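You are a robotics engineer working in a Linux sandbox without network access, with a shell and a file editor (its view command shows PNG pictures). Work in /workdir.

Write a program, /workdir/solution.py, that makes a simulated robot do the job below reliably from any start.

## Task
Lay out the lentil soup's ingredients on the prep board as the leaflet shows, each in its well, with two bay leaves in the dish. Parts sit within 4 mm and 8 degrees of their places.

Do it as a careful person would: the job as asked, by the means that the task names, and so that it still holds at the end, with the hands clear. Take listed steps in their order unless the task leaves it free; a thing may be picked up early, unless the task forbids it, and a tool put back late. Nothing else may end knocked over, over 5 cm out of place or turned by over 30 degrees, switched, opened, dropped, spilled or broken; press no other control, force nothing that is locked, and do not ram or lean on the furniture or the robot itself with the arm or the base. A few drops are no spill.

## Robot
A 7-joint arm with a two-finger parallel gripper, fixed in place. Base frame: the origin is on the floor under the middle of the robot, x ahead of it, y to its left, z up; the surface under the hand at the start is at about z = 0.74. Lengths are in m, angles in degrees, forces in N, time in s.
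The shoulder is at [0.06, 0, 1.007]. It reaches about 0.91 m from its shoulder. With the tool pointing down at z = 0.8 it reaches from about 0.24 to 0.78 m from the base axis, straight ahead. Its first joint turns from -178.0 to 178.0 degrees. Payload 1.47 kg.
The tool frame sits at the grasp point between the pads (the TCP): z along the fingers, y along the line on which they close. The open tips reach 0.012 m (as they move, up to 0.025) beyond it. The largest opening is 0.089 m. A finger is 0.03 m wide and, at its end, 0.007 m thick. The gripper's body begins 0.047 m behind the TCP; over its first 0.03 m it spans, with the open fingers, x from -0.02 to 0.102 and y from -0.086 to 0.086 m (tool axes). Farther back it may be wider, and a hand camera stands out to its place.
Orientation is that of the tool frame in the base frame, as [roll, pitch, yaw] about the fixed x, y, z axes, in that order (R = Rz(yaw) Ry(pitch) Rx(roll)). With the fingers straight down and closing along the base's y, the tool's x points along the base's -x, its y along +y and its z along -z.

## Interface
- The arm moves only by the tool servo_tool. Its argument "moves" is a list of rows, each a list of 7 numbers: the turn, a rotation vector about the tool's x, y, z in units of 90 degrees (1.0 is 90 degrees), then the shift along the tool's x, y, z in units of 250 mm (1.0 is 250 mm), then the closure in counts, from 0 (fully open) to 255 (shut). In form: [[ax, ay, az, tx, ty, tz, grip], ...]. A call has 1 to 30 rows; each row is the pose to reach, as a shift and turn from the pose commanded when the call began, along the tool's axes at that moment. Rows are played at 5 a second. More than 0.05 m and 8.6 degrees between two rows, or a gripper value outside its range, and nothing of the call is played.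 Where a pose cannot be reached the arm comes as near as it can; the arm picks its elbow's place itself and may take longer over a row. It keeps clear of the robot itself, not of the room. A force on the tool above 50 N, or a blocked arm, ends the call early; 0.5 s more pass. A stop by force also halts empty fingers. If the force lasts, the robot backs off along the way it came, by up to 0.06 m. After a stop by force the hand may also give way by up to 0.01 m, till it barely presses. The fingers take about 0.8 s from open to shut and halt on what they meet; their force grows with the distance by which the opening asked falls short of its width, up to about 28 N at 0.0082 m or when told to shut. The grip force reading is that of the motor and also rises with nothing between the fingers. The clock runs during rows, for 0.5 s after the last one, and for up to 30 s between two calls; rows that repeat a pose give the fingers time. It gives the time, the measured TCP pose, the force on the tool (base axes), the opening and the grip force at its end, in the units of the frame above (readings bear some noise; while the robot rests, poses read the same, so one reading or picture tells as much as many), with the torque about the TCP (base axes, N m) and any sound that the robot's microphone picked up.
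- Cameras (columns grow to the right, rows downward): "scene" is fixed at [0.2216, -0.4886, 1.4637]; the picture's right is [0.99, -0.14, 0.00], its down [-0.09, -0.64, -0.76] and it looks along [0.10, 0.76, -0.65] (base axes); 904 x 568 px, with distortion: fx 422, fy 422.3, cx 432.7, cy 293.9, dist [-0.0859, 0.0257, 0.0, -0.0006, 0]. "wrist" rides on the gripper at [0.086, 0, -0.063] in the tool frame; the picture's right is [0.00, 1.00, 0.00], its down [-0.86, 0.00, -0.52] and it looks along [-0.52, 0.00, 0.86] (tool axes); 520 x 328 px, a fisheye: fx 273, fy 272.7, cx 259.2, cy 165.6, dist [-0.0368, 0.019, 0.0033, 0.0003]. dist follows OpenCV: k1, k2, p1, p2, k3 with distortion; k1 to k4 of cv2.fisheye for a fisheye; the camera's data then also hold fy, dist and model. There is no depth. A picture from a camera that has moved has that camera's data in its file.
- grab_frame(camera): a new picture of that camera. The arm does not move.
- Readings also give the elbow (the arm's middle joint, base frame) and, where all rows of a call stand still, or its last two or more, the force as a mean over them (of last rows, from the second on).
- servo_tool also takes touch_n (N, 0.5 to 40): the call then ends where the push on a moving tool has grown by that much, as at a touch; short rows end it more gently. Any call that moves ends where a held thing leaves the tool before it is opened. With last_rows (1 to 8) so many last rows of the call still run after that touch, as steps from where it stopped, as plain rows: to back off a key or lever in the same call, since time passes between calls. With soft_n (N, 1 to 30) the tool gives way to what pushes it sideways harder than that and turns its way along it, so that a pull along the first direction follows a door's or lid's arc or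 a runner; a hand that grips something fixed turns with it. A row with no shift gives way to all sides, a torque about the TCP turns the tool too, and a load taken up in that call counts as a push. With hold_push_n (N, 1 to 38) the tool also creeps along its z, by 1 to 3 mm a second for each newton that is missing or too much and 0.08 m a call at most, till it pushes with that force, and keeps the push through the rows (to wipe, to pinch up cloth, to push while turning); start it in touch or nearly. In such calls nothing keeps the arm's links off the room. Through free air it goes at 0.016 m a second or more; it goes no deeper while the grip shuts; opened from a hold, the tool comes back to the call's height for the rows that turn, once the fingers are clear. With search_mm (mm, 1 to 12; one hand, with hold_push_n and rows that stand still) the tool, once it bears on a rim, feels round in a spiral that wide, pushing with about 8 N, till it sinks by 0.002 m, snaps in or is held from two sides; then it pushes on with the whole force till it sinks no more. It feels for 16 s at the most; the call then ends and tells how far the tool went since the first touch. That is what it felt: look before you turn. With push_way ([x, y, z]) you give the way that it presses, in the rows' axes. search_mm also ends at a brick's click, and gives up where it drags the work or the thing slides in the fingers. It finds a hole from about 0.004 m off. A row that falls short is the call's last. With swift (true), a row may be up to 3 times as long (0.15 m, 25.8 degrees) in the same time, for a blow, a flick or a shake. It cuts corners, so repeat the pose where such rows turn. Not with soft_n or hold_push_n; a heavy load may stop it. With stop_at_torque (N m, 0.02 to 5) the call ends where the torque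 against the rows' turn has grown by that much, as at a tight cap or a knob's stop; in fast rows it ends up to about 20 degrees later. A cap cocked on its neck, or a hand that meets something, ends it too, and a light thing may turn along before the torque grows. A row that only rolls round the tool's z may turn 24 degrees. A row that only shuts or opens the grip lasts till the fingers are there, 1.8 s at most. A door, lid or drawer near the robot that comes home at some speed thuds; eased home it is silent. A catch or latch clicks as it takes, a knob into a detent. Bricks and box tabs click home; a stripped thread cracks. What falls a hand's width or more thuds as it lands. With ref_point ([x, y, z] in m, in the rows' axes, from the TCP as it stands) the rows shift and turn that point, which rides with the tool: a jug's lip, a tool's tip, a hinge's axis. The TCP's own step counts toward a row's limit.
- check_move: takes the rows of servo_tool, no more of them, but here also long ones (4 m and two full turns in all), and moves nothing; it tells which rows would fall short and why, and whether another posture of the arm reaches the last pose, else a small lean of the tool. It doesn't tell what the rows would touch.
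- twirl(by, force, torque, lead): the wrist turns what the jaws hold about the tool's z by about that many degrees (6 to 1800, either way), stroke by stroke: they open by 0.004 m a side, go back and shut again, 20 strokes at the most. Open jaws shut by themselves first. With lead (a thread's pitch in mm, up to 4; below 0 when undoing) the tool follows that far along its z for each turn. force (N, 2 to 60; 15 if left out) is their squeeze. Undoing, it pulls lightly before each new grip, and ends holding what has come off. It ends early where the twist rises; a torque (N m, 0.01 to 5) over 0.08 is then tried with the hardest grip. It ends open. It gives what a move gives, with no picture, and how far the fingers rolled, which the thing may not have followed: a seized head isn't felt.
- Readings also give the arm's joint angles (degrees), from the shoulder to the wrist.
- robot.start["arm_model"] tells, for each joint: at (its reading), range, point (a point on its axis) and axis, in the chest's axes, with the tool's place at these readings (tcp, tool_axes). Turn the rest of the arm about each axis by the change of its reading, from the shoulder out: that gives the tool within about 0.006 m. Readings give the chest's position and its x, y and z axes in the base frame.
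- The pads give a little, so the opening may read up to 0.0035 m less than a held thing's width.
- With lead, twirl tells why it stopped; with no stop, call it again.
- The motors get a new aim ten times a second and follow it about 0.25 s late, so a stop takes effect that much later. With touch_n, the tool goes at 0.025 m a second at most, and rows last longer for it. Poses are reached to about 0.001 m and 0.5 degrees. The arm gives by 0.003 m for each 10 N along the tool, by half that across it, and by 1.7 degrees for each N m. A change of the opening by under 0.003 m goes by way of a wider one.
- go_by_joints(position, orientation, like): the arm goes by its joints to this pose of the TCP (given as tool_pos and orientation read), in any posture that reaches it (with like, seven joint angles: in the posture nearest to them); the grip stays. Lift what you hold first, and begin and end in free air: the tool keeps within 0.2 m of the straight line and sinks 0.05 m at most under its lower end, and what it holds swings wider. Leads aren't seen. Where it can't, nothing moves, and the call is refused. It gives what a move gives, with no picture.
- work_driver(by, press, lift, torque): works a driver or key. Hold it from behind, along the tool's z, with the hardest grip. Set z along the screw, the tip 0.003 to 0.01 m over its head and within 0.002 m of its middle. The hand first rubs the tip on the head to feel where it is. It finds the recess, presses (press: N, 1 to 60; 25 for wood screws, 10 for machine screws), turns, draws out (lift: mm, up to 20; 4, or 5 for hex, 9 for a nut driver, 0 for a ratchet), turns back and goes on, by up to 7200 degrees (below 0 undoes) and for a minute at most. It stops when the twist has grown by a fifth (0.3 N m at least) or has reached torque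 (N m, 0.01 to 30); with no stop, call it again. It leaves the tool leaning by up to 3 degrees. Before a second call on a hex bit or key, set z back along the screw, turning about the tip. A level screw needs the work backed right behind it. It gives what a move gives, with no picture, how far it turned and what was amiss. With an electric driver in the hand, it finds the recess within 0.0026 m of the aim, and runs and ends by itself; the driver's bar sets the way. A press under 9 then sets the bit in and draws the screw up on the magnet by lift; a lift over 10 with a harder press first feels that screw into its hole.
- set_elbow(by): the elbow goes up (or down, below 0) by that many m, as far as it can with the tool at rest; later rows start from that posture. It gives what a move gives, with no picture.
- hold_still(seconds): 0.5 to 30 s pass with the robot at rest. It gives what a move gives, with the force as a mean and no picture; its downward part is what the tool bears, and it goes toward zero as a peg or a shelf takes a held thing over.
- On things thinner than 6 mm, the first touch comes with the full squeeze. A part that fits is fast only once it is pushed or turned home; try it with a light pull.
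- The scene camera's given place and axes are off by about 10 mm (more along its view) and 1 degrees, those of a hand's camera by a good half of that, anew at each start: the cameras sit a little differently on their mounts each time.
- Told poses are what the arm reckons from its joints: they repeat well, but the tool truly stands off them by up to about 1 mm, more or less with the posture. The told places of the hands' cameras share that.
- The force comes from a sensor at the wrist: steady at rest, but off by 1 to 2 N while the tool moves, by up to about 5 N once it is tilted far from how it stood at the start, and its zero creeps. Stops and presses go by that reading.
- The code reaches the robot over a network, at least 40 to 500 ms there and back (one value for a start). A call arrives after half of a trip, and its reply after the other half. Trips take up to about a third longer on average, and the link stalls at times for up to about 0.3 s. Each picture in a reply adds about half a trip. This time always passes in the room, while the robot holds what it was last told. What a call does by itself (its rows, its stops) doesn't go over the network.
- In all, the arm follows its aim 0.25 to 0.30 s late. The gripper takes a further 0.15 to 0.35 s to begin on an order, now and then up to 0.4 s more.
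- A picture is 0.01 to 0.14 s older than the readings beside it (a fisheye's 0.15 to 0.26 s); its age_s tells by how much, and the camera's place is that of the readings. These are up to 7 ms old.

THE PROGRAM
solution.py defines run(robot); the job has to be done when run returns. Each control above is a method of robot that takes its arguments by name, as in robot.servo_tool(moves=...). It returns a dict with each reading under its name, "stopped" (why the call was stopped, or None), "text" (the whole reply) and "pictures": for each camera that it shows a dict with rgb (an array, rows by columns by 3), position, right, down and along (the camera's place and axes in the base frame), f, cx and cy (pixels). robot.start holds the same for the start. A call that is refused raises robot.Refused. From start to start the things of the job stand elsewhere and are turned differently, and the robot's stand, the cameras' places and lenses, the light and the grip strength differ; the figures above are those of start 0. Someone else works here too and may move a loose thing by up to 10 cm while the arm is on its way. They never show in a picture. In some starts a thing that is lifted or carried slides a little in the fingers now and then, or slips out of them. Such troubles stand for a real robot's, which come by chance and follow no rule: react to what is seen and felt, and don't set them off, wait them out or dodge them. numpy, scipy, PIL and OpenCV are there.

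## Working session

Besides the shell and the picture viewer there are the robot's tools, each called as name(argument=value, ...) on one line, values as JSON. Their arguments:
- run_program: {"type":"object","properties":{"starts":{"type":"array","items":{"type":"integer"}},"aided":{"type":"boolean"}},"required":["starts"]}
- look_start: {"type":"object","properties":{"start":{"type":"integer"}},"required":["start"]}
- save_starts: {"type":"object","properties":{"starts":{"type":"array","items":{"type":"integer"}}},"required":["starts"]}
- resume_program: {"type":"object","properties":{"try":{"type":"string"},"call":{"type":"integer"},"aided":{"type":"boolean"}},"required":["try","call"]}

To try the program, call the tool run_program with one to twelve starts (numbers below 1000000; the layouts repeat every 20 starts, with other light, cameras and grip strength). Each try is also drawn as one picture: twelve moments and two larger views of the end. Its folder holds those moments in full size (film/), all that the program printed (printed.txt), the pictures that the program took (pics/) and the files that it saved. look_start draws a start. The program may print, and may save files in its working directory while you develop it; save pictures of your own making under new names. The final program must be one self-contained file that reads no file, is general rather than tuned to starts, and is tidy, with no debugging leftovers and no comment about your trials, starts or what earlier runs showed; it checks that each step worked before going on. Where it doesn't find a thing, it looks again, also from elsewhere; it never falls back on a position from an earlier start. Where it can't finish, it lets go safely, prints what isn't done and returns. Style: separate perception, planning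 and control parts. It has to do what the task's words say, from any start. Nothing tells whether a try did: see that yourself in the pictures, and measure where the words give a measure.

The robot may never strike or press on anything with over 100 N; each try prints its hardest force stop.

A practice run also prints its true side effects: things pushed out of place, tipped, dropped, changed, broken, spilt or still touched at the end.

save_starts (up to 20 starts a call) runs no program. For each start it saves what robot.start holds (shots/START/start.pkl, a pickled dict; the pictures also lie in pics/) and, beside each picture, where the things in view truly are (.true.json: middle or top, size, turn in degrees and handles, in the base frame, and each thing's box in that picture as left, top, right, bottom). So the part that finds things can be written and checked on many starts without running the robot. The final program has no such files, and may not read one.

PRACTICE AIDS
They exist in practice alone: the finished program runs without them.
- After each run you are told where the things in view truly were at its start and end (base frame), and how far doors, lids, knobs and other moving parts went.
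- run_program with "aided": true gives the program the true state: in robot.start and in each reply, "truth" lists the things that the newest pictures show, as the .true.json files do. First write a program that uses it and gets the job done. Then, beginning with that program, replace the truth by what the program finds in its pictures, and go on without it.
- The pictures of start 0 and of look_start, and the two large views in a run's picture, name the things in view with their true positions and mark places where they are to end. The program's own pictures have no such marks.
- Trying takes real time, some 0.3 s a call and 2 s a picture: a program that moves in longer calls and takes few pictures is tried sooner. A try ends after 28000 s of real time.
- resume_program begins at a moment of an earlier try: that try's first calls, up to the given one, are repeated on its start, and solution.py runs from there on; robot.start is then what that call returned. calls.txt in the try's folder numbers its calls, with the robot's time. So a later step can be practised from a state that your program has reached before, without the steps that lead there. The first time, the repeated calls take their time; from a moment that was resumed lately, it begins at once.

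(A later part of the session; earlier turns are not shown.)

```bash
cd /workdir/dev && cat p3_plan.py p3_moves.py
```

```text
# =============================================================================
# Planning: what the hand can reach, what it would touch, and how to hold a thing.
# =============================================================================

FULL_OPENING = 0.0888
CAMERA_PLACE, CAMERA_SLANT = np.array([0.086, 0, -0.063]), 31.0


def tip_reach(opening):
    """How far the fingertips stand beyond the TCP; the fingers swing on links of 55 mm."""
    return np.sqrt(0.055 ** 2 - (opening / 2 - 0.009) ** 2) - 0.030


def hand_boxes(opening):
    """The hand as boxes (low corner, high corner) in the tool frame; the fingers come first."""
    tip, pad = tip_reach(opening), opening / 2
    boxes = []
    for half_width, thickness, near, far in ((0.015, 0.0075, 0.0, 0.018), (0.015, 0.014, 0.018, 0.038),
                                             (0.017, 0.026, 0.038, 0.052), (0.017, 0.036, 0.052, 0.070)):
        boxes.append(((-half_width, pad, tip - far), (half_width, pad + thickness, tip - near)))
        boxes.append(((-half_width, -pad - thickness, tip - far), (half_width, -pad, tip - near)))
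    knuckle = min(pad + 0.049, 0.087)
    boxes += [((-0.008, -knuckle, -0.100), (0.008, knuckle, tip - 0.062)),
              ((-0.024, -0.054, -0.090), (0.024, 0.054, -0.047)),
              ((-0.042, -0.054, -0.290), (0.042, 0.054, -0.090)),
              ((-0.058, -0.020, -0.140), (-0.020, 0.020, -0.078)),
              ((0.068, -0.020, -0.095), (0.112, 0.020, -0.052))]
    return np.array(boxes)


@functools.lru_cache(maxsize=256)
def hand_points(opening):
    """Points on the edges and faces of the hand."""
    points = []
    for low, high in hand_boxes(opening):
        spacing = 0.008 if high[2] > 0.01 else 0.018 if high[2] > -0.085 else 0.05
        axes = [np.linspace(a, b, int(np.ceil((b - a) / spacing)) + 1) for a, b in zip(low, high)]
        grid = np.stack(np.meshgrid(*axes), -1).reshape(-1, 3)
        points.append(grid[np.any((grid == low) | (grid == high), axis=1)])
    return np.vstack(points)


class Reach:
    """The arm's reach, from the model of its joints."""

    def __init__(self, start):
        model = start["arm_model"]
        axes, origin = np.array(start["chest axes"]).T, np.array(start["chest position"])
        self.at, self.limits = np.array(model["at"]), np.array(model["range"])
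        self.points = np.array(model["point"]) @ axes.T + origin
        self.axes = unit(np.array(model["axis"]) @ axes.T)
        self.tool = tool_pose(start)
        self.shoulder, elbow, wrist = self.points[[1, 3, 5]]
        self.length = np.linalg.norm(elbow - self.shoulder) + np.linalg.norm(wrist - elbow)
        offset = apply(inverse(self.tool), wrist)
        self.behind, self.aside = -offset[2], np.hypot(*offset[:2])

    def spare(self, tools):
        """By how much the arm could still stretch at these tool poses."""
        z = tools[..., :3, 2]
        arm = tools[..., :3, 3] - self.behind * z - self.shoulder
        along = np.sum(arm * z, -1)
        across = np.sqrt(np.maximum(np.sum(arm * arm, -1) - along ** 2, 0))
        return self.length - np.hypot(along, across - self.aside)

    def strain(self, tools):
        """A cost that grows near the limits of the arm and is infinite beyond them."""
        spare, roll = self.spare(tools), np.abs(wrist_roll(tools))
        lean = angle_between(tools[..., :3, 2], -EZ)
        cost = np.maximum(0.035 - spare, 0) / 0.015 + np.maximum(roll - 115, 0) / 20 + (lean / 25) ** 2
        return np.where((spare > 0.008) & (roll < 158) & (lean < 62), cost, np.inf)

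    def posture(self, tool):
        """Joint angles for a tool pose, with the elbow up and over the line to the tool."""
        joints = np.array([bearing(tool[:3, 3]), 10, 0, 100, 0, 70, -wrist_roll(tool)], float)
        for _ in range(60):
            chain, points, axes = np.eye(4), [], []
            for point, axis, angle in zip(self.points, self.axes, joints - self.at):
                points.append(apply(chain, point))
                axes.append(chain[:3, :3] @ axis)
                rotation = turn(axis * angle)
                chain = chain @ pose(point - rotation @ point, rotation)
            now = chain @ self.tool
            error = np.r_[tool[:3, 3] - now[:3, 3], 0.3 * np.radians(turn_vector(tool[:3, :3] @ now[:3, :3].T))]
            jacobian = np.vstack([np.cross(axes, now[:3, 3] - points).T, 0.3 * np.transpose(axes)])
            jacobian[:, 2] = 0
            step = jacobian.T @ np.linalg.solve(jacobian @ jacobian.T + 1e-4 * np.eye(6), error)
            joints = np.clip(joints + np.clip(np.degrees(step), -20, 20), *self.limits.T)
        return joints


def tool_pose(reading):
    return pose(reading["tool_pos"], Rotation.from_euler("xyz", reading["orientation"], degrees=True).as_matrix())


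# How a kind of thing is held (mm): the point to pinch; the lines along which the fingers may close and the
# leans that they may have about them; its width there; the opening that squeezes it enough; how much wider
# they open to let go; how far beyond that point the fingertips reach, at most and at least; and how far they
# keep over the ground.
Hold = collections.namedtuple("Hold", "point lines leans width squeeze room cover least_cover ground_gap")
ALL_ROUND, ANY_LEAN, SOME_LEAN = ring(36)[:18], range(-56, 57, 8), range(-24, 25, 6)
TIN_HOLD = Hold((0, 0, 5), ALL_ROUND, ANY_LEAN, 40, 0, 10, 9.5, -1, 1.8)
HOLDS = {
    "jar": Hold((0, 0, 17), ALL_ROUND, ANY_LEAN, 56, 0, 10, 15, 6, 2),
    "coriander": TIN_HOLD,
    "cumin": TIN_HOLD,
    "oregano": TIN_HOLD,
    "tomato": Hold((0, 0, -1), ALL_ROUND, ANY_LEAN, 52, 47.2, 12, 10, 3, 1),
    "onion": Hold((0, 0, 1), ALL_ROUND, ANY_LEAN, 50, 46.2, 10, 10, 3, 1),
    "potato": Hold((0, 0, 0), [EY], ANY_LEAN, 43, 38.5, 10, 10, 2, 1),
    "squash": Hold((0, 0, 0), [EY], SOME_LEAN, 38, 35.2, 10, 9, 5, -1),
    "sausage": Hold((0, 2.5, 0), [EY], SOME_LEAN, 28, 25.2, 2, 4, 1, 0.3),
    "dish": Hold((0, 0, 1.5), ring(36), [0], 6, 0, 10, 0, -2, 0.5),
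    "leaf": Hold((12, 0, 0), [EZ], range(-16, 17, 8), 2, 0, 6, 0, -1, 1)}
FLAT_LEAF_HOLD = Hold((0, 0, 0), [EY], [0], 20.5, 18, 4, -5, -6, 0)  # from there the fingertips feel their way down
DISH_WALL = (0.0405, 18.0)  # where the dish is pinched: the wall's radius, and the fingers' slant
LEANING_ROOM = 0.010  # how much wider the fingers come down round a leaf that leans in its slot
# A leaf from the rack is let go aslant with its stalk down, so that it falls flat on its place; one that was
# picked up flat is let go at the least of these heights at which the fingers are clear of the dish.
LEAF_RELEASE = pose([-0.0252, 0.0006, 0], turn(EY * -45)) @ pose([0.030, 0, 0])
FLAT_LEAF_HEIGHTS = np.array([0.005, 0.009, 0.013, 0.017, 0.023])

# What a move may come down to, from the best to the last resort: how much wider than the thing the fingers
# come down, how far they keep from other things, and whether odd holds and stopovers will do.
Terms = collections.namedtuple("Terms", "room margin makeshift")
TERMS = (Terms(0.020, 0.004, False), Terms(0.008, 0.004, False), Terms(0.020, 0.004, True),
         Terms(0.008, 0.004, True), Terms(0.006, 0.002, True))

# One move of a thing: the opening and the tool's pose at the pick, the thing's pose in the tool's frame, and its
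# target on the board.
Move = collections.namedtuple("Move", "hold opening pick grip target")


def hold_along(thing, lines):
    """The hold of a ball-like thing along other lines than its usual ones."""
    hold, width = HOLDS[thing.kind], np.ptp(thing.shape.spots @ lines[0]) / MM
    return hold._replace(point=(0, 0, 0), lines=lines, width=width, squeeze=width - hold.width + hold.squeeze)


def holds_of(thing, makeshift):
    """How a thing can be held as it lies now; a potato that has rolled is pinched along the axis of that roll."""
    if thing.kind == "leaf" and not thing.in_rack:
        return [FLAT_LEAF_HOLD]
    holds = [HOLDS[thing.kind]]
    if thing.kind == "potato" and thing.tilt > 15:
        holds = [hold_along(thing, [heading(bearing(thing.place[2, :3]) + side) for side in (90, 80, 100)])]
    if makeshift and thing.shape.dots:
        holds += [hold_along(thing, [line]) for line in ring(24)[:12] @ thing.place[:3, :3] if abs(line[2]) < 0.8]
    return holds


def grasps(thing, hold, place):
    """The tool's poses, in the thing's frame, at which it can be pinched."""
    tools, down = [], -place[2, :3]
    for across in hold.lines:
        point, along = np.array(hold.point) * MM, unit(down - (down @ across) * across)
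        if thing.kind == "dish":
            slant = turn(np.cross(EZ, across) * DISH_WALL[1])
            point, along, across = point + across * DISH_WALL[0], slant @ -EZ, slant @ across
        for lean, y in itertools.product(hold.leans, (across, -across)):
            z = turn(across * lean) @ along
            tcp = point + z * (hold.cover * MM - tip_reach(hold.width * MM))
            tools.append(pose(tcp, np.c_[np.cross(y, z), y, z]))
    return np.array(tools)


def drawn_back(tools, distances):
    """The tool's poses, moved back along the fingers."""
    tools = tools.copy()
    tools[:, :3, 3] -= tools[:, :3, 2] * np.reshape(distances, (-1, 1))
    return tools


def way_out(tool):
    """The most upward direction in which the fingers can slide off what is between them."""
    return unit(EZ - tool[2, 1] * tool[:3, 1])


def viewing_pose(point, distance, spin, lean, stretch=0):
    """The tool's pose at which the camera looks at a point; the stretch leans the fingers away from the base."""
    rotation = hand_rotation(0, stretch, bearing(point)) @ FINGERS_DOWN @ hand_rotation(spin, lean, spin)
    return pose(point - rotation @ (CAMERA_PLACE + distance * turn(EY * -CAMERA_SLANT) @ EZ), rotation)


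class Planner:
    """Chooses grasps, viewpoints and routes."""

    def __init__(self, scene, reach):
        self.scene, self.reach = scene, reach

    @staticmethod
    def crowding(terrain, tools, opening, least):
        """A cost that grows as the hand comes near to things, and is infinite within the least margin of any."""
        points = carried(tools, hand_points(opening))
        cost = np.where(terrain.headroom(points).min(1) < -1.5 * MM, np.inf, 0)
        for margin, price in ((least, np.inf), (0.008, 2.0), (0.014, 0.7)):
            cost += np.where(terrain.headroom(points, margin, False).min(1) < 0.7 * margin, price, 0)
        return cost

    @staticmethod
    def targets(thing):
        """Where a thing may be let go, in the board's frame, each with a price; dear ones need a second move."""
        if thing.in_rack:
            return [(thing.goal @ LEAF_RELEASE, 0)]
        if thing.kind == "leaf":
            return [(shifted(thing.goal, EZ * height), height / MM) for height in FLAT_LEAF_HEIGHTS]
        return [(thing.goal @ pose(yaw=yaw), abs(yaw) / 40 if thing.is_round else (yaw != 0) * (8 + abs(yaw) / 10))
                for yaw in (range(-180, 180, 10) if WELLS[thing.name][4] else [0])]

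    def stopovers(self, thing):
        """Targets from which a second move is easier: on the free slate, or a ball-like thing's well at any tilt."""
        here, spots, tilts = inverse(self.scene.board) @ thing.place, [], [0, thing.tilt]
        points = level_grid(-EZ * BOARD_THICKNESS, np.subtract(SLATE_HALF, 0.07), 0.02).reshape(-1, 3)
        terrain, raised = self.scene.terrain(thing), apply(self.scene.board, points + EZ * MM)
        free = [terrain.headroom(raised, margin) > 0 for margin in (0.05, 0.07, 0.09)]
        distances = np.linalg.norm(points - here[:3, 3], axis=1)
        prices = np.where(free[0], 80 - 5 * np.sum(free, 0) + distances / 0.05, np.inf)
        while np.isfinite(prices.min()) and len(spots) < 3:
            spots.append((points[prices.argmin()], prices.min()))
            prices[np.linalg.norm(points - spots[-1][0], axis=1) < 0.1] = np.inf
        if thing.shape.dots:
            spots.append((np.r_[thing.goal[:2, 3], -WELL_DEPTH], 30))
            tilts += [tilt for tilt in (20, 40, 70, 90) if tilt < thing.tilt - 15]
        targets = []
        for (spot, price), tilt in itertools.product(spots, tilts):
            righted = turn(unit(np.cross(here[:3, 2], EZ)) * (thing.tilt - tilt)) @ here[:3, :3]
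            middle = spot - EZ * np.min(thing.shape.spots @ righted[2])
            if thing.tilt - tilt > 10 or np.linalg.norm(middle - here[:3, 3]) > 0.02:
                targets += [(pose(middle, rotation), price + tilt / 3 + abs(bearing(rotation[:, 0])) / 60)
                            for rotation in turn(np.outer(range(0, 360, 15), EZ)) @ righted]
        return targets

    def move(self, thing, tool):
        """The best move of a thing toward its goal, with the hand now at this pose; None if there is none."""
        terrain = self.scene.terrain(thing)
        for terms in TERMS:
            targets = self.targets(thing) + (self.stopovers(thing) if terms.makeshift and thing.kind != "leaf" else [])
            best = None, np.inf
            for hold in holds_of(thing, terms.makeshift):
                best = self.better_move(best, thing, hold, targets, terms, terrain, tool)
            if best[0]:
                return best[0]
        return None

    def better_move(self, best, thing, hold, targets, terms, terrain, tool):
        """The best move with this hold, and its cost, if that beats the given ones; else those."""
        place = min(self.scene.slots(), key=lambda slot: gap(slot, thing.place)[0]) if thing.in_rack else thing.place
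        (targets, prices), width = map(np.array, zip(*targets)), hold.width * MM
        opening = round(min(width + terms.room + LEANING_ROOM * thing.in_rack, FULL_OPENING), 4)
        release = round(width + min(hold.room * MM, terms.room), 4)
        tools, give = grasps(thing, hold, place), (hold.cover - hold.least_cover) * MM
        picks, drops = place @ tools, self.scene.board @ targets[:, None] @ tools
        crowded = np.minimum(*(self.crowding(terrain, drawn_back(picks, back), opening, terms.margin)
                               for back in (0, give)))
        near = np.linalg.norm(tool[:3, 3] - thing.middle) < 0.12
        bounds = (self.reach.strain(picks) + self.reach.strain(picks + np.outer([0, 0, 0.05, 0], [0, 0, 0, 1]))
                  + near * np.linalg.norm(picks[:, :3, :3] - tool[:3, :3], axis=(1, 2)) * 4
                  + np.where(np.isinf(crowded), np.inf, 0) + self.reach.strain(drops) + prices[:, None])
        tips = np.array([(x, side * (width / 2 + y), tip_reach(width))
                         for x in (-0.015, 0.015) for side in (-1, 1) for y in (0, 0.007)])
        for batch in np.array_split(np.argsort(bounds, axis=None), bounds.size // 120 + 1):
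            target, grasp = np.unravel_index(batch, bounds.shape)
            if bounds[target[0], grasp[0]] >= best[1]:
                break
            ends = picks[grasp], drops[target, grasp]
            back = np.max([(hold.ground_gap * MM - terrain.clear_of_ground(carried(end, tips)).min(1))
                           / np.maximum(-end[:, 2, 2], 0.1) for end in ends], axis=0, initial=0)
            pick, drop = (drawn_back(end, back) for end in ends)
            cost = (bounds[target, grasp] + np.where(back > give, np.inf, back / 0.003)
                    + self.crowding(terrain, pick, opening, terms.margin)
                    + self.crowding(terrain, drop, release, terms.margin))
            index = cost.argmin()
            if cost[index] < best[1]:
                grip = inverse(pick[index]) @ place
                best = Move(hold, opening, pick[index], grip, targets[target[index]]), cost[index]
        return best

    def roomy_place(self, leaf):
        """A pose near a flat leaf, on the same level, at which the fingers have room round it; None if none is."""
        terrain, shifts = self.scene.terrain(leaf), level_grid(np.zeros(3), (0.06, 0.06), 0.01).reshape(-1, 3)
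        places = np.array([shifted(leaf.place, shift) for shift in shifts])
        track = np.linspace(apply(leaf.place, leaf.shape.corners), carried(places, leaf.shape.corners), 6)
        cost = np.linalg.norm(shifts, axis=1) / 0.02 + np.min([
            self.reach.strain(places @ tool) + self.crowding(terrain, places @ tool, 0.045, 0.006)
            for tool in grasps(leaf, FLAT_LEAF_HOLD, leaf.place)], axis=0)
        cost[np.abs(terrain.headroom(track)).max((0, 2)) > 0.007] = np.inf
        return places[cost.argmin()] if np.isfinite(cost.min()) else None

    def leaf_targets(self, board):
        """Where the leaves in the dish are to be slid; beside the other, a leaf has no room to turn end for end."""
        targets = {leaf: board @ leaf.goal for leaf in self.scene.leaves if self.scene.in_dish(leaf)}
        return {leaf: target @ pose(yaw=180 * (len(targets) > 1 and gap(leaf.place, target)[1] > 120))
                for leaf, target in targets.items()}

    def overlap(self, leaf, target):
        """How much of the other leaf lies where this one is to go."""
        return sum(covers(leaf.shape, target, apply(other.place, other.shape.spots)).mean()
                   for other in self.scene.leaves if other is not leaf and self.scene.in_dish(other))

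    def stroke(self, leaf, target):
        """The tool's poses at the ends of a stroke that slides a leaf to a target under the shut fingertips."""
        ends, spot = (leaf.place, target), np.zeros(3)
        if self.scene.in_dish(leaf):
            spot[0] = np.clip(apply(inverse(leaf.place), self.scene.dish.middle)[0], -0.012, 0.012)
        strokes = [np.array([pose([*apply(end, spot)[:2], leaf.middle[2] + tip_reach(0)],
                                  hand_rotation(bearing(end[:3, 0]) + spin)) for end in ends]) for spin in (0, 180)]
        return min(strokes, key=lambda tools: self.reach.strain(tools).sum() + np.ptp(wrist_roll(tools)) / 30)

    def hover(self, thing, move):
        """The pose from which the hand looks at a thing before it goes down to it."""
        top = apply(thing.place, thing.shape.corners)[:, 2].max()
        out = way_out(move.pick)
        return shifted(move.pick, out * max(0.05, (top + 0.04 - move.pick[2, 3]) / out[2]))

    def viewpoint(self, point, distance, tool, spins=range(0, 360, 15), leans=(0,), away_from=(), without=None):
        """A pose from which the camera sees a point, from another side than the given directions."""
        terrain = self.scene.terrain(without)
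        ways = np.array(list(itertools.product((distance, distance + 0.04), spins, leans, (0, 15, 30))))
        tools = np.array([viewing_pose(point, *way) for way in ways])
        eyes = carried(tools, CAMERA_PLACE[None])[:, 0]
        cost = (self.reach.strain(tools) + np.abs(wrist_roll(tools) - wrist_roll(tool)) / 150 + ways[:, 3] / 8
                + np.linalg.norm(eyes - point, axis=1) / 0.04 + 3 * terrain.hidden(point + 0.01 * EZ, eyes)
                + sum(np.maximum(45 - angle_between(eyes - point, other), 0) / 8 for other in away_from)
                + np.where(self.scene.terrain().headroom(carried(tools, hand_points(FULL_OPENING)), 0.02).min(1) < 0.02,
                           np.inf, 0))
        return tools[cost.argmin()] if np.isfinite(cost.min()) else None

    def route(self, start, end, opening, load=None):
        """Tool poses from start to end.  An empty hand goes over all things; a load is kept low, and led round them."""
        line = np.concatenate([start[None], path_steps(start, end, 0.015, 7)])
        span, shares = end[:3, 3] - start[:3, 3], np.linspace(0, np.pi, len(line))
        points, bends, margin, floor = hand_points(opening), [(0, 0)], 0.014, -np.inf
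        if load:
            points = np.vstack([points, apply(load.grip, load.thing.shape.spots[:200])])
            bends = itertools.product(np.linspace(-0.24, 0.24, 7), (0, -0.08, 0.08))
            margin = 0.012
        elif np.hypot(*span[:2]) > 0.03:
            floor = self.scene.board[2, 3] + 0.11
        terrain, routes = self.scene.terrain(load and load.thing), []
        for bulge, wiggle in bends:
            tools = line.copy()
            tools[:, :3, 3] += np.outer(bulge * np.sin(shares) + wiggle * np.sin(2 * shares), np.cross(EZ, span))
            along = np.r_[0, np.cumsum(np.linalg.norm(np.diff(tools[:, :2, 3], axis=0), axis=1))]
            headroom = terrain.headroom(carried(tools, points), margin).min(1)
            needed = np.maximum(tools[:, 2, 3] + margin - headroom, floor)
            slack = np.maximum(np.abs(along - along[:, None]) - 0.015, 0)
            tools[:, 2, 3] = np.maximum(tools[:, 2, 3], np.max(needed - 0.8 * slack, axis=1))
            stray = box_distance(apply(terrain.into, tools[:, :3, 3]), np.subtract(SLATE_HALF, 0.05))
            cost = (np.mean(tools[:, 2, 3] - line[:, 2, 3]) + 0.01) * (along[-1] + 0.05)
            routes.append((cost + max(stray.max() - max(stray[0], stray[-1], 0), 0)
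                           + np.any(self.reach.spare(tools) < 0.004), tools))
        return [*min(routes, key=lambda route: route[0])[1], end]
```

```bash
cd /workdir/dev && cat p2_fit.py && cat t52.py && cat lib.py && cat build.py
```

```text
GAMMA = 1.9  # from a pixel's value to the light that it stands for
FAINT_EDGE = 0.025  # the contrast of an edge that is just made out
EDGE_ERROR = 1.0  # in pixels
BATCH = 250  # poses that are rated at once


class Trace:
    """Where one picture shows edges near the expected outline of a shape."""

    def __init__(self, view, place, points, normals, reach, paints):
        pixels = view.project(apply(place, points))
        offsets = np.arange(-reach - 3, reach + 3.1, 0.5)
        lines = pixels[:, None] + offsets[:, None] * normals[:, None]
        usable = ndimage.minimum_filter1d(sample(view.usable, lines), 7, axis=1) > 0.99
        keep = usable[:, len(offsets) // 2]
        light = (sample(view.rgb, lines) / 255) ** GAMMA
        slopes = ndimage.gaussian_filter1d(light, 1.3, axis=1, order=1)
        brightness = ndimage.uniform_filter1d(light.mean(-1), 13, axis=1) + 0.01
        if paints:
            inner, outer = (sample(view.likeness(*paints), lines + side * normals[:, None]) for side in (-2, 2))
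            size, credit = np.linalg.norm(slopes, axis=-1), (0.1 + 0.9 * inner) * (1 - 0.7 * outer)
        else:
            size, credit = -slopes[..., 0], 1.0
        before, here, after = size[:, :-2], size[:, 1:-1], size[:, 2:]
        peak = (here > before) & (here >= after) & usable[:, 1:-1] & (np.abs(offsets[1:-1]) <= reach)
        contrast = (np.maximum(here, 0) * (credit / brightness)[:, 1:-1] * peak) ** 2
        self.view, self.points, self.normals, self.pixels = view, points[keep], normals[keep], pixels[keep]
        curvature = np.minimum(before - 2 * here + after, -1e-6)
        self.offsets = (offsets[1:-1] + 0.25 * peak * (before - after) / curvature)[keep]
        self.weights = (contrast / (contrast.max(1, keepdims=True, initial=0) + FAINT_EDGE ** 2))[keep]

    def rates(self, place, with_camera=False):
        """How the outline moves along its normals with the shape's pose and the camera's error."""
        sizes = np.array([1e-5] * 3 + [1e-3] * 3)
        moved = [self.view.project(apply(place @ nudge(step), self.points)) for step in np.diag(sizes)]
        if with_camera:
            moved += [self.view.project(apply(place, self.points), step) for step in np.diag(CAMERA_SPREAD / 1000)]
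            sizes = np.r_[sizes, CAMERA_SPREAD / 1000]
        return np.sum((np.array(moved) - self.pixels) * self.normals, -1).T / sizes

    def pull(self, expected, blur):
        """For each point, the offset of the edges near the expected offset, and how sure that is."""
        weights = self.weights * np.exp(-0.5 * ((self.offsets - expected[:, None]) / blur) ** 2)
        total = weights.sum(1)
        return np.sum(weights * self.offsets, 1) / (total + 1e-12), total / (total + 0.15)

    def support(self):
        """For each point, whether an edge lies on it."""
        return np.any((self.weights > 0.2) & (np.abs(self.offsets) < 1.0), axis=1)


def solve_edges(traces, rates, reach, stiffness, lead):
    """The step that lays outlines on their edges, against a stiffness that draws the step toward -lead."""
    step = np.zeros(len(lead))
    for blur in np.geomspace(max(reach / 2, 0.8), max(reach / 6, 0.6), 6):
        matrix, vector = stiffness.copy(), -stiffness @ lead
        for trace, rate in zip(traces, rates):
            offsets, sure = trace.pull(rate @ step, blur)
            weighted = rate.T * sure / max(EDGE_ERROR, blur) ** 2
            matrix += weighted @ rate
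            vector += weighted @ offsets
        step = np.linalg.solve(matrix, vector)
    return step


def trace_board(view, board, reach):
    points, outward = board_edges()
    placed, outward = apply(board, points), outward @ board[:3, :3].T
    pixels = view.project(placed)
    normals = unit(view.project(placed + 1e-4 * np.cross(outward, EZ)) - pixels) @ [[0, 1], [-1, 0]]
    normals *= np.sign(np.sum(normals * (view.project(placed + 1e-4 * outward) - pixels), 1, keepdims=True))
    return Trace(view, board, points, normals, reach, None)


def fit_board(views, board, spread, reaches, with_camera=False):
    """The board's pose and the share of its edges that bear it out; can also correct the camera's error."""
    error = views[0].camera.error
    stiffness = np.diag(np.r_[spread, CAMERA_SPREAD if with_camera else []] ** -2.0)
    lead = np.r_[np.zeros(6), error if with_camera else []]
    for reach in reaches:
        traces = [trace_board(view, board, reach) for view in views]
        step = solve_edges(traces, [trace.rates(board, with_camera) for trace in traces], reach, stiffness, lead)
        board, lead = board @ nudge(step), lead + step
        if with_camera:
            error += step[6:]
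    return board, np.concatenate([trace.support() for trace in traces])


def loop_normals(pixels):
    """The outward normals of a closed loop of pixels."""
    normals = unit(np.roll(pixels, -1, 0) - np.roll(pixels, 1, 0)) @ [[0, 1], [-1, 0]]
    return normals * np.sign(np.sum(normals * (pixels - pixels.mean(0))))


def outline(shape, place, view, spacing=3.0):
    """Points of a shape that lie on its outline in a picture, and the outline's normals there."""
    loops, hulls = [], []
    for piece in shape.pieces:
        pixels = view.project(apply(place, piece)).astype(np.float32)
        order = cv2.convexHull(pixels, returnPoints=False)[:, 0]
        hulls.append(pixels[order])
        order = np.r_[order, order[0]]
        lengths = np.r_[0, np.cumsum(np.linalg.norm(np.diff(pixels[order], axis=0), axis=1))]
        stops = np.linspace(0, lengths[-1], int(np.clip(lengths[-1] / spacing, 12, 120)), endpoint=False)
        loops.append(np.transpose([np.interp(stops, lengths, column) for column in piece[order].T]))
    points, normals = [], []
    for index, loop in enumerate(loops):
        pixels = view.project(apply(place, loop))
        others = hulls[:index] + hulls[index + 1:]
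        free = [all(cv2.pointPolygonTest(hull, tuple(pixel), True) < 0.3 for hull in others) for pixel in pixels]
        points.append(loop[free])
        normals.append(loop_normals(pixels)[free])
    return np.vstack(points), np.vstack(normals)


def trace_shape(shape, place, view, reach, hidden):
    """The traces of a shape's outline and label in a picture, without the points that other things hide."""
    points, normals = outline(shape, place, view)
    lines = [(points, normals, shape.paints)]
    if shape.label and angle_between(place[:3, 2], view.eye - apply(place, shape.label[0][0])) < 65:
        points, paint = shape.label
        lines.append((points, -loop_normals(view.project(apply(place, points))), (paint,)))
    free = [~hidden(apply(place, points), view.eye) for points, _, _ in lines]
    return [Trace(view, place, points[seen], normals[seen], reach, paints)
            for (points, normals, paints), seen in zip(lines, free)]


def paint_scores(shape, places, views, count=SKIN_SPOTS, hidden=None):
    """For each pose, the share of the skin that shows its paints, and the share of its surroundings that does."""
    if len(places) > BATCH:
        return np.hstack([paint_scores(shape, places[first:first + BATCH], views, count, hidden)
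                          for first in range(0, len(places), BATCH)])
    spots, corners = carried(places, shape.spots[:count]), carried(places, shape.corners)
    normals = shape.normals[:count] @ places[:, :3, :3].transpose(0, 2, 1)
    paints, ways, sums = shape.spot_paints[:count], ring(12)[:, :2], np.zeros((4, len(places)))
    for view in views:
        pixels = view.project(spots)
        like = np.full(pixels.shape[:2], 0.6)
        for paint in shape.paints:
            like[:, paints == paint] = sample(view.likeness(paint), pixels[:, paints == paint])
        weights = np.maximum(np.sum(normals * unit(view.eye - spots), -1), 0) * sample(view.usable, pixels)
        if hidden:
            weights *= ~hidden(spots, view.eye)
        pixels = view.project(corners)
        rim = np.take_along_axis(pixels, (pixels @ ways.T).argmax(1)[..., None], 1) + 4.5 * ways
        rim = np.hstack([rim, (rim + np.roll(rim, 1, 1)) / 2])
        seen = sample(view.usable, rim)
        beside = seen * sample(view.likeness(*shape.paints), rim)
        sums += [np.sum(weights * like, 1), weights.sum(1), beside.sum(1), seen.sum(1)]
    return sums[0] / (sums[1] + 0.01 * count), sums[2] / (sums[3] + 1)


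def share_seen(shape, place, view, hidden):
    """The share of a shape's upper side that a picture shows."""
    spots = apply(place, shape.spots[shape.normals @ place[2, :3] > 0])
    return np.mean(sample(view.usable, view.project(spots)) * ~hidden(spots, view.eye))


def scatter(places, spread, count, random):
    """Copies of poses, shifted and turned at random about the base's axes."""
    copies = np.repeat(places, count, 0)
    steps = random.normal(size=(len(copies), 6)) * spread
    copies[:, :3, :3] = turn(steps[:, 3:]) @ copies[:, :3, :3]
    copies[:, :3, 3] += steps[:, :3]
    return copies


def search_pose(shape, views, seeds, spread, hidden=None):
    """The pose near one of the seeds at which the shape's paints match the pictures best."""
    random, places = np.random.default_rng(0), np.array(seeds)
    for scale, keep, copies, count in ((1, 12, 20, 150), (0.6, 8, 20, 300), (0.35, 4, 25, 300), (0.2, 1, 0, 600)):
        own, beside = paint_scores(shape, places, views, count, hidden)
        order = np.argsort(beside - own)[:keep]
        places = np.vstack([places[order], scatter(places[order], np.multiply(spread, scale), copies, random)])
    return places[0]


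# A fitted pose; its quality is the share of the outline that lies on edges times that of the skin in its paint.
Fit = collections.namedtuple("Fit", "place quality")


def best_fit(fits):
    return max(fits, key=lambda fit: fit.quality)


def fit_shape(shape, views, place, spread, hidden, axes=np.eye(3), reaches=(5, 3, 2)):
    """Lays a shape's outline on the edges in the pictures; the spread is along and about the given axes."""
    into = np.kron(np.eye(2), place[:3, :3].T @ axes)
    stiffness, lead = into @ np.diag(np.array(spread, float) ** -2) @ into.T, np.zeros(6)
    for reach in reaches:
        traces = [trace for view in views for trace in trace_shape(shape, place, view, reach, hidden)]
        step = solve_edges(traces, [trace.rates(place) for trace in traces], reach, stiffness, lead)
        place, lead = place @ nudge(step), lead + step
    support = np.concatenate([trace.support() for trace in traces])
    own, _ = paint_scores(shape, place[None], views, hidden=hidden)
    return Fit(place, own[0] * support.sum() / (len(support) + 3))


def rough_poses(shape, view, cells, postures, count):
    """Poses on these ground points, in one of the postures, at which the shape's paints show best."""
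    lifts = -np.min(postures[:, 2] @ shape.spots.T, axis=1)
    like = ndimage.maximum_filter(cv2.blur(view.likeness(*shape.paints) * view.usable, (5, 5)), 21)
    shown = sample(like, view.project(cells + EZ * np.median(lifts)))
    cell, posture = np.nonzero(np.tile(shown > 0.5, (len(postures), 1)).T)
    chosen = np.random.default_rng(0).permutation(len(cell))[:15000]
    places = np.tile(np.eye(4), (len(chosen), 1, 1))
    places[:, :3, :3] = postures[posture[chosen]]
    places[:, :3, 3] = cells[cell[chosen]] + np.outer(lifts[posture[chosen]], EZ)
    own, beside = paint_scores(shape, places, [view], 100)
    places, groups = places[np.argsort(beside - own)], []
    while len(places) and len(groups) < count:
        near = np.linalg.norm(places[:, :3, 3] - places[0, :3, 3], axis=1) < 0.03
        groups.append(places[near][:150])
        places = places[~near]
    return groups
from lib import *
for n in sys.argv[1:]:
  r=Run(n)
  for i in (3,16):
    if i>3 and n!='039_start225': continue
    S=r.scene(i);t=named(S,'dish');v=r.view(i);T=S.terrain(t)
    cells=T.free_ground(v.eye,.24);rot=S.postures(t)[0]
    print(n,i,'true',np.round(paint_scores(t.shape,(S.board@pose([.262,-.1,-.0055]))[None],[v],100),2).ravel())
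    for seeds in rough_poses(t.shape,v,cells,rot,6):
        P=search_pose(t.shape,[v],seeds,(0.004,0.004,0,0,0,0));f=S.fit_at_rest(t,[v],P,T.hidden)
        print('   ',rel(S,seeds[0]),np.round(paint_scores(t.shape,seeds[:1],[v],100),2).ravel(),'%.2f'%f.quality,rel(S,f.place),'%.2f'%share_seen(t.shape,f.place,v,T.hidden))
from scipy import ndimage
from scipy.interpolate import CubicSpline
import contextlib,functools,collections,itertools,pickle,glob,time,sys,json,os
for _f in ['p0_geom.py','p1_models.py','p1_shapes.py','p2_view.py','p2_fit.py','p2_marks.py','p2_scene.py','p3_plan.py','p3_moves.py','p4_control.py']: exec(compile(open('/workdir/dev/'+_f).read(),_f,'exec'))
np.set_printoptions(suppress=True,precision=4,linewidth=200)
LOGS=sorted(glob.glob('/workdir/runs/009*/log.pkl')+glob.glob('/workdir/runs/010*/log.pkl'))
def load(f): return pickle.load(open(f,'rb'))
def toolof(l): return tool_pose({'tool_pos':l[2],'orientation':l[3]})
def tile(ims,n,f='a'):
    ims=list(ims)
    while len(ims)%n: ims.append(ims[0]*0)
    cv2.imwrite(f'/workdir/v/{f}.png',np.vstack([np.hstack(ims[i:i+n]) for i in range(0,len(ims),n)]))
def viewof(l,E):
    v=View(l[1],E); v.mask_hand(toolof(l),l[5] if len(l)>5 else .0888); return v
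KIND={'lentil jar':'jar','salad tomato':'tomato','pearl onion':'onion','baby potato':'potato','squash quarter':'squash','sausage link':'sausage','herb dish':'dish','fresh bay leaf':'leaf','cumin tin':'cumin','coriander tin':'coriander','oregano tin':'oregano','paprika tin':'paprika'}
def truepose(t,B):
    k=KIND[t['name']];c=np.array(t['centre'],float)
    if k=='onion': c[2]-=.0045
    if k=='leaf' and t['tilt']>60: return pose(c,B[:3,:3]@turn(EY*-t['tilt']))
    return pose(c,yaw=t['yaw'])
def crop(v,pix,ok,n=220,text=''):
    c=(pix.min(0)+pix.max(0))/2;s=n/(np.ptp(pix,axis=0).max()*1.25+6)
    im=cv2.warpAffine(v.rgb,np.array([[s,0,n/2-s*c[0]],[0,s,n/2-s*c[1]]]),(n,n),flags=cv2.INTER_CUBIC);im=(np.clip(im/230,0,1)**.8*255).astype(np.uint8)[:,:,::-1].copy()
    for p,o in zip((pix-c)*s+n/2,ok): cv2.circle(im,tuple(np.round(p).astype(int)),1,(0,255,0) if o else (255,0,255),-1)
    cv2.putText(im,text,(2,12),0,.4,(0,255,255))
    return im

def learn_grey(v,B):
    g=level_grid(np.zeros(3),(.22,.165),.004).reshape(-1,3);px=v.project(apply(B,g[box_distance(g,BOARD_HALF)>.015]-EZ*.02))
    v.camera.grey=np.median(sample(v.rgb,px)[sample(v.usable,px)>.99],0)
def hider(B):
    def hidden(p,eye):
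        q=apply(inverse(B),p[:,None]+unit(eye-p)[:,None]*np.array([.002,.004,.007,.011,.016,.024])[:,None])
        return np.any(q[...,2]<ground_height(q)-.001,1)
    return hidden
def dataset(f):
    L=load(f);B,E=load('/workdir/dev/cals.pkl')[f];learn_grey(viewof(L[0],E),B);return L,B,E
def show(sh,P,v,hid,text='',n=200):
    T=trace_shape(sh,P,v,2,hid);px=np.vstack([t.pixels for t in T])
    return crop(v,px,np.concatenate([t.support() for t in T]),n,text) if len(px)>3 else np.zeros((n,n,3),np.uint8)

class Run:
    def __init__(s,name):
        s.d=load(f'/workdir/runs/{name}/log.pkl');s.pics=s.d['pics'];s.board=s.d['board'];s.cam=Camera();s.cam.error=s.d['error'];s.cam.grey=s.d['grey']
    def view(s,i):
        p=s.pics[i];v=View({**p['pic'],'rgb':cv2.imdecode(p['pic']['rgb'],1)},s.cam);v.mask_hand(p['tool'],p['width']);return v
    def scene(s,i):
        S=Scene();S.board=s.board;S.camera=s.cam
        for t in S.things: t.place=s.pics[i]['places'][t.name]
        return S
    def true(s,i,kind,near=None):
        p=s.pics[i];ts=[t for t in p['truth'] if KIND.get(t['name'])==kind]
        if not ts: return None
        return min(ts,key=lambda t:np.linalg.norm((p['tool'][:3,3] if near is None else near)-t['centre']))
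def named(S,n): return [t for t in S.things if t.name==n][0]
def bgr(v): return (np.clip(v.rgb/230,0,1)**.8*255).astype(np.uint8)[:,:,::-1].copy()

class Clean:
    """Pictures of a run without the dev log, by call number."""
    def __init__(s,name):
        d='/workdir/runs/'+name;calls=[int(l.split()[0]) for l in open(d+'/calls.txt') if 'grab_frame' in l]
        s.files=dict(zip(calls,[p for p in sorted(glob.glob(d+'/pics/*.png')) if not p.split('/')[-1].startswith('000')]))
        s.S=S=Scene();w=[c for c in calls if 'wrist' in s.files[c]][:3];v=[s.view(c) for c in w]
        S.spot_board(v[0],pose([.53,.222,.772],yaw=-45));S.calibrate(v)
    def view(s,c,width=.0888):
        p=json.load(open(s.files[c][:-3]+'json'));p['rgb']=cv2.imread(s.files[c])[:,:,::-1];v=View(p,s.S.camera)
        cam=pose(CAMERA_PLACE,np.array([[0,1,0],[-.857,0,-.515],[-.515,0,.857]]).T);v.tool=v.told@inverse(cam);v.mask_hand(v.tool,width);return v
def rel(S,P):
    Q=inverse(S.board)@P
    return '(%.1f %.1f %.1f y%.0f t%.0f)'%(*Q[:3,3]*1000,bearing(Q[:3,0]),angle_between(Q[:3,2],EZ))
import sys
parts=['p0_geom.py','p1_models.py','p1_shapes.py','p2_view.py','p2_fit.py','p2_marks.py','p2_scene.py','p3_plan.py','p3_moves.py','p4_control.py']
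s=''.join(open('/workdir/dev/'+p).read() for p in parts+sys.argv[1:])
open('/workdir/solution.py','w').write(s); print(len(s.splitlines()),'lines')
```

```bash
cd /workdir/dev && cat p0_geom.py p1_models.py p2_marks.py
```

```text
"""Lays out the lentil soup's ingredients on the prep board, in the leaflet's order.

Perception fits models of the board and the things to the hand camera's pictures.  Planning chooses
grasps, viewpoints and routes over a height map.  Control moves each part, looks whether it sits in its
place, and finds it and moves it again where it doesn't.
"""

import collections
import contextlib
import functools
import itertools

import cv2
import numpy as np
from scipy import ndimage
from scipy.interpolate import CubicSpline
from scipy.spatial.transform import Rotation

# =============================================================================
# Geometry.  Poses are 4 x 4 matrices; lengths are in m and angles in degrees.
# =============================================================================

MM = 0.001
EX, EY, EZ = np.eye(3)


def unit(v):
    return v / np.maximum(np.linalg.norm(v, axis=-1, keepdims=True), 1e-12)


def turn(vector):
    """The rotation matrix of a rotation vector."""
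    return Rotation.from_rotvec(np.asarray(vector, float), degrees=True).as_matrix()


def turn_vector(matrix):
    return Rotation.from_matrix(matrix).as_rotvec(degrees=True)


def pose(position=(0, 0, 0), rotation=None, yaw=0.0):
    matrix = np.eye(4)
    matrix[:3, :3] = turn(EZ * yaw) if rotation is None else rotation
    matrix[:3, 3] = position
    return matrix


def inverse(matrix):
    return np.linalg.inv(matrix)


def apply(matrix, points):
    return np.asarray(points, float) @ matrix[:3, :3].T + matrix[:3, 3]


def carried(matrices, points):
    """The same points at each of these poses."""
    return points @ matrices[:, :3, :3].transpose(0, 2, 1) + matrices[:, None, :3, 3]


def shifted(matrix, shift):
    return pose(matrix[:3, 3] + shift, matrix[:3, :3])


def wrap(angle):
    return (angle + 180.0) % 360.0 - 180.0


def bearing(v):
    return np.degrees(np.arctan2(v[..., 1], v[..., 0]))


def heading(angle):
    return np.array([np.cos(np.radians(angle)), np.sin(np.radians(angle)), 0.0])


def angle_between(a, b):
    return np.degrees(np.arccos(np.clip(np.sum(unit(a) * unit(b), -1), -1, 1)))


def turn_between(a, b):
    """The least rotation that takes one direction into another."""
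    return turn(unit(np.cross(a, b)) * angle_between(a, b))


def gap(a, b):
    """How far two poses are apart: distance and angle."""
    return np.linalg.norm(a[:3, 3] - b[:3, 3]), np.linalg.norm(turn_vector(a[:3, :3].T @ b[:3, :3]))


FINGERS_DOWN = np.diag([1.0, -1.0, -1.0])


def hand_rotation(spin, lean=0.0, toward=0.0):
    """Fingers down, camera on the side of the bearing spin; then the fingers lean toward a bearing."""
    return turn(np.cross(heading(toward), EZ) * lean) @ turn(EZ * spin) @ FINGERS_DOWN


def wrist_roll(tools):
    """The roll of the wrist that tool poses ask for; 0 with the camera facing the arm's base from beyond."""
    x, z = tools[..., :3, 0], tools[..., :3, 2]
    level = x[..., :2] + z[..., :2] * (x[..., 2] / (1 - z[..., 2]))[..., None]
    return wrap(bearing(level) - bearing(tools[..., :2, 3]))


def blend(a, b, shares):
    """Tool poses from a to b, rolling the way that keeps the wrist off its stops."""
    ends = []
    for tool in (a, b):
        z = tool[:3, 2]
        ends.append(np.r_[tool[:3, 3], unit(np.cross(-EZ, z)) * angle_between(-EZ, z),
                          bearing(tool[:3, 3]) + wrist_roll(tool)])
    states = ends[0] + np.outer(shares, ends[1] - ends[0])
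    return np.array([pose(s[:3], turn(s[3:6]) @ turn(EZ * s[6]) @ FINGERS_DOWN) for s in states])


def path_steps(a, b, shift, angle):
    """Tool poses from a (left out) to b, no farther apart than this shift and angle."""
    probe = blend(a, b, np.linspace(0, 1, 9))
    distance, sweep = np.sum([gap(p, q) for p, q in zip(probe, probe[1:])], 0)
    count = int(np.ceil(max(1, distance / shift, sweep / angle)))
    return blend(a, b, np.arange(1, count + 1) / count)


# =============================================================================
# The kit: the board's drawing, and the shapes and colours of the things.
# =============================================================================

TABLE_HEIGHT = 0.740
BOARD_HALF = (0.180, 0.125)
BOARD_THICKNESS = 0.020
WELL_DEPTH = 0.012
SLATE_HALF = (0.440, 0.170)
SLATE_THICKNESS = 0.012
BOARD_HEIGHT = TABLE_HEIGHT + SLATE_THICKNESS + BOARD_THICKNESS

# Wells as (x, y, half length, half width, corner radius) in mm, in the leaflet's order.  The board's
# frame has its origin in the middle of the top face and its y toward the leaflet.
WELLS = {name: np.array(figures) * MM for name, figures in {
    "jar": (-135, 82, 29, 29, 29),
    "coriander": (100, 82, 21, 21, 21),
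    "cumin": (25, 82, 21, 21, 21),
    "oregano": (-50, 82, 21, 21, 21),
    "tomato": (-62, 0, 28.5, 28.5, 28.5),
    "onion": (-135, 0, 25, 25, 25),
    "first potato": (8, 6, 27, 27, 27),
    "second potato": (78, 16, 27, 27, 27),
    "squash": (27, -82, 45, 26, 0),
    "sausage": (-100, -82, 70, 19, 0),
    "dish": (127, -70, 42, 42, 42)}.items()}
LEAF_PLACES = {"first leaf": (0.127, -0.059, -0.006), "second leaf": (0.127, -0.081, -0.006)}
DISH_FLOOR = 0.0085  # how far under the dish's middle a leaf lies in it
TO_WALL = 0.0018  # the sausage rolls easily toward its outer side, so that side is laid by the well's wall
RACK_SLOTS = ((-0.020, 0, 0.022), (0.020, 0, 0.022))  # the middles of upright leaves, in the rack's frame
SLOT_LEANS, SLOT_TWIST = (-12.5, 0, 12.5), -3.0


def box_distance(points, half, corner=0.0):
    """The signed distance of points of a plane from a rectangle with rounded corners."""
    q = np.abs(points[..., :2]) - half + corner
    return np.linalg.norm(np.maximum(q, 0), axis=-1) + np.minimum(q.max(-1), 0) - corner


def ground_height(points):
    """The height of board, slate or table under points of the board's frame."""
    on_board = box_distance(points, BOARD_HALF) < 0
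    height = np.where(box_distance(points, SLATE_HALF) < 0, 0.0, -SLATE_THICKNESS) - BOARD_THICKNESS * ~on_board
    for well in WELLS.values():
        height[box_distance(points[..., :2] - well[:2], well[2:4], well[4]) < 0] = -WELL_DEPTH
    return height


def ring(count):
    angles = np.linspace(0, 2 * np.pi, count, endpoint=False)
    return np.c_[np.cos(angles), np.sin(angles), np.zeros(count)]


def board_edges():
    """Points on the edges of the board's top face, with the directions that lead off the face."""
    points, normals = [], []
    for figures, sign in [(w, -1) for w in WELLS.values()] + [(np.r_[0, 0, BOARD_HALF, 0], 1)]:
        middle, half = np.r_[figures[:2], 0], np.r_[figures[2:4], 0]
        if figures[4]:
            outward = ring(32)
            points.append(middle + outward * half)
            normals.append(sign * outward)
            continue
        for outward in ring(4):
            along = np.cross(EZ, outward)
            shares = np.linspace(-0.88, 0.88, int(abs(along @ half) / 0.005) + 2)
            points.append(middle + (outward + np.outer(shares, along)) * half)
            normals.append(np.tile(sign * outward, (len(shares), 1)))
    return np.vstack(points) - EZ * 0.5 * MM, np.vstack(normals)


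FAINT_DOT = 0.07  # the contrast of a dot that is just made out
SHIFTED = np.array([0.005, 0.005, 0.005, 0.05, 0.05, 0.05])  # the spread of a fit that finds a shift alone


def dot_maps(shape, place, view, hidden):
    """Which pixels show a shape and, for each kind of its dots, how much they look like one."""
    inside, scale = np.zeros_like(view.usable), view.focal[0] / np.linalg.norm(view.eye - place[:3, 3])
    cv2.fillConvexPoly(inside, cv2.convexHull(view.project(apply(place, 0.93 * shape.corners)).astype(np.int32)), 1)
    front = apply(place, shape.spots[shape.normals @ place[:3, :3].T @ (view.eye - place[:3, 3]) > 0])
    for pixel in view.project(front[hidden(front, view.eye)]):
        cv2.circle(inside, np.rint(pixel).astype(int), round(3 * MM * scale), 0, -1)
    inside, maps = inside * view.usable, []
    for dots in shape.dots:
        shade = np.log(view.rgb + 8) @ np.float32(dots.mix) * inside
        fine, coarse = (cv2.GaussianBlur(shade, (0, 0), size) / (cv2.GaussianBlur(inside, (0, 0), size) + 1e-3)
                        for size in np.multiply((0.8, 3), dots.size * scale))
        maps.append((fine - coarse) * inside)
    return inside, maps


def rate_turns(shape, place, views, rotations, hidden, slack=0):
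    """A pose with each of these rotations, and its score, the best first.

    The score is above 0 where the shape's dots show within a slack in pixels, and below where they should and don't.
    """
    places = np.tile(place, (len(rotations), 1, 1))
    places[:, :3, :3] = rotations
    disc, sums = cv2.getStructuringElement(cv2.MORPH_ELLIPSE, (2 * slack + 1,) * 2), 0
    for view in views:
        inside, maps = dot_maps(shape, place, view, hidden)
        for dots, shown in zip(shape.dots, maps):
            points = carried(places, dots.points)
            pixels = view.project(points)
            facing = np.sum(unit(points - place[:3, 3]) * unit(view.eye - points), -1)
            weights = np.clip((facing - 0.25) / 0.3, 0, 1) * sample(inside, pixels)
            excess = sample(cv2.dilate(shown, disc), pixels) - FAINT_DOT
            sums = sums + np.array([np.sum(weights * excess, 1), weights.sum(1)])
    scores = sums[0] / (sums[1] + 0.25 * len(views) * np.sqrt(len(shape.dots[0].points)))
    order = np.argsort(-scores, kind="stable")
    return places[order], scores[order]


def rough_turns(shape, place, views, rotations, hidden, count):
    """A few poses with rotations out of these, well apart, at which the shape's dots lie near dots in the pictures."""
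    (places, _), found = rate_turns(shape, place, views, rotations, hidden, 3), []
    while len(places) and len(found) < count:
        found.append(places[0])
        dots = carried(places, shape.dots[0].points)
        places = places[np.linalg.norm(dots - dots[0], axis=-1).mean(1) > 0.008]
    return found


def fit_by_dots(shape, views, place, hidden):
    """The fit near a pose, with the outline giving the place and the dots the turn; and the dots' score."""
    random = np.random.default_rng(0)
    for spread in (6, 3, 1.2):
        rotations = turn(random.normal(size=(500, 3)) * spread) @ place[:3, :3]
        places, scores = rate_turns(shape, place, views, rotations, hidden)
        place, quality = fit_shape(shape, views, places[0], SHIFTED, hidden, reaches=(3, 2))
    return Fit(place, quality), scores[0]


def turn_to_label(shape, place, views):
    """The pose turned about its axis, by a right angle at most, so that x runs along the label's lines."""
    radius, _, height = shape.label[0][0]
    grid = level_grid(EZ * height, (radius, radius), 0.5 * MM)
    inside = np.hypot(grid[..., 0], grid[..., 1]) < radius - 1.5 * MM
    ink = np.zeros(inside.sum())
    for view in views:
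        pixels = view.project(apply(place, grid))
        slant = angle_between(place[:3, 2], view.eye - place[:3, 3])
        if slant < 55 and sample(view.usable, pixels[inside]).min() > 0.99:
            shade = np.log(sample(view.rgb, pixels).mean(-1) + 8)
            ink += cv2.morphologyEx(shade, cv2.MORPH_BLACKHAT, np.ones((9, 9)))[inside]
    ink -= ink.mean()
    angles, lines, scores = range(-90, 90), np.arange(-radius, radius, 0.7 * MM), []
    for angle in angles:
        near = np.exp(-(np.subtract.outer(grid[inside] @ heading(angle + 90), lines) / (0.8 * MM)) ** 2)
        scores.append(np.sum((ink @ near) ** 2 / (near.sum(0) + 1)))
    clear = max(scores) > 2 * np.median(scores) and ink.std() > 0.03
    return place @ pose(yaw=angles[np.argmax(scores)]) if clear else place


def brownness(points, place, view):
    """How brown a picture shows these points of a ball-like shape, and how squarely it sees them."""
    points = apply(place, points)
    pixels = view.project(points)
    facing = np.sum(unit(points - place[:3, 3]) * unit(view.eye - points), -1)
    weights = np.clip((facing - 0.5) / 0.25, 0, 1) * sample(view.usable, pixels)
    return np.log(sample(view.rgb, pixels) + 8) @ (1, 0, -1), weights


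def streak_turn(shape, place, views):
    """The turn about its axis that lays a shape's streaks on those in the pictures; None unless these show clearly."""
    shades, sums = shape.streaks.shades, 0
    for view in views:
        brown, weights = brownness(shape.streaks.points, place, view)
        around, share = ndimage.gaussian_filter1d([brown * weights, weights], 6, mode="wrap")
        sums = sums + np.sum([np.clip(brown - around / (share + 1e-3), -0.06, 0.06) * weights, weights], axis=1)
    (shown, seen), turns = sums, np.array([np.roll(shades, step) for step in range(len(shades))])
    matches = turns @ shown / np.sqrt(turns ** 2 @ seen * np.sum(shown ** 2 / (seen + 1e-3)) + 1e-12)
    return 360 * matches.argmax() / len(shades) if matches.max() > 0.55 and np.mean(seen > 1) > 0.4 else None


def is_upside_down(shape, place, views):
    """Whether, in place of its streaks, the pictures show the brown cap of the shape's other end."""
    browns, weights = np.array([brownness(shape.grid[-11:-3], place, view) for view in views]).swapaxes(0, 1)
    step, seen = browns[:, -4:].mean(1) - browns[:, :2].mean(1), weights.min(1)
    return np.sum(step * seen) > 0.115 * (seen.sum() + 1) and streak_turn(shape, place, views) is None


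def turn_to_marks(shape, place, views):
    """The pose turned about its axis to the shape's label or streaks, where it has such."""
    if shape.label:
        return turn_to_label(shape, place, views)
    return place @ pose(yaw=streak_turn(shape, place, views) or 0) if shape.streaks else place


def covers(shape, place, points, margin=0.0):
    """Which points lie over or under a flat, convex shape."""
    ways = ring(36).T
    return np.all(apply(inverse(place), points) @ ways < np.max(shape.corners @ ways, axis=0) + margin, axis=-1)


def rough_flats(shape, floor, views, hidden, count):
    """Rough poses of one or two like, flat shapes, which may overlap, that best explain their paint on a floor."""
    grid, yaws = apply(floor, level_grid(np.zeros(3), (0.045, 0.045), MM)), range(0, 360, 6)
    seen = [sample(view.usable, view.project(grid)) * ~hidden(grid, view.eye) for view in views]
    likes = [sample(view.likeness(*shape.paints), view.project(grid)) for view in views]
    evidence = np.float32(np.sum(np.multiply(seen, likes) * 2 - seen, 0) / np.maximum(np.sum(seen, 0), 1))
    masks = [np.float32(covers(shape, pose(yaw=yaw), level_grid(np.zeros(3), shape.high[[0, 0]], MM))) for yaw in yaws]

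    def best(others, among=range(len(yaws))):
        left = evidence * ~np.any([covers(shape, other, grid) for other in others], axis=0)
        gains = np.array([cv2.filter2D(left, -1, masks[index], borderType=cv2.BORDER_CONSTANT) for index in among])
        index, row, column = np.unravel_index(gains.argmax(), gains.shape)
        return pose(grid[row, column], floor[:3, :3] @ turn(EZ * yaws[among[index]])), gains.max() / masks[0].sum()

    first, share = best([])
    rated = [(share, [first])]
    for among in np.array_split(range(len(yaws)), 10) if count > 1 else ():
        pair = [best([], among)[0]]
        for _ in range(4):
            pair = [pair[-1], best(pair[-1:])[0]]
        both = covers(shape, pair[0], grid) | covers(shape, pair[1], grid)
        rated.append((evidence[both].sum() / masks[0].sum() - 0.15, pair))
    return max(rated, key=lambda item: item[0])[1]
```

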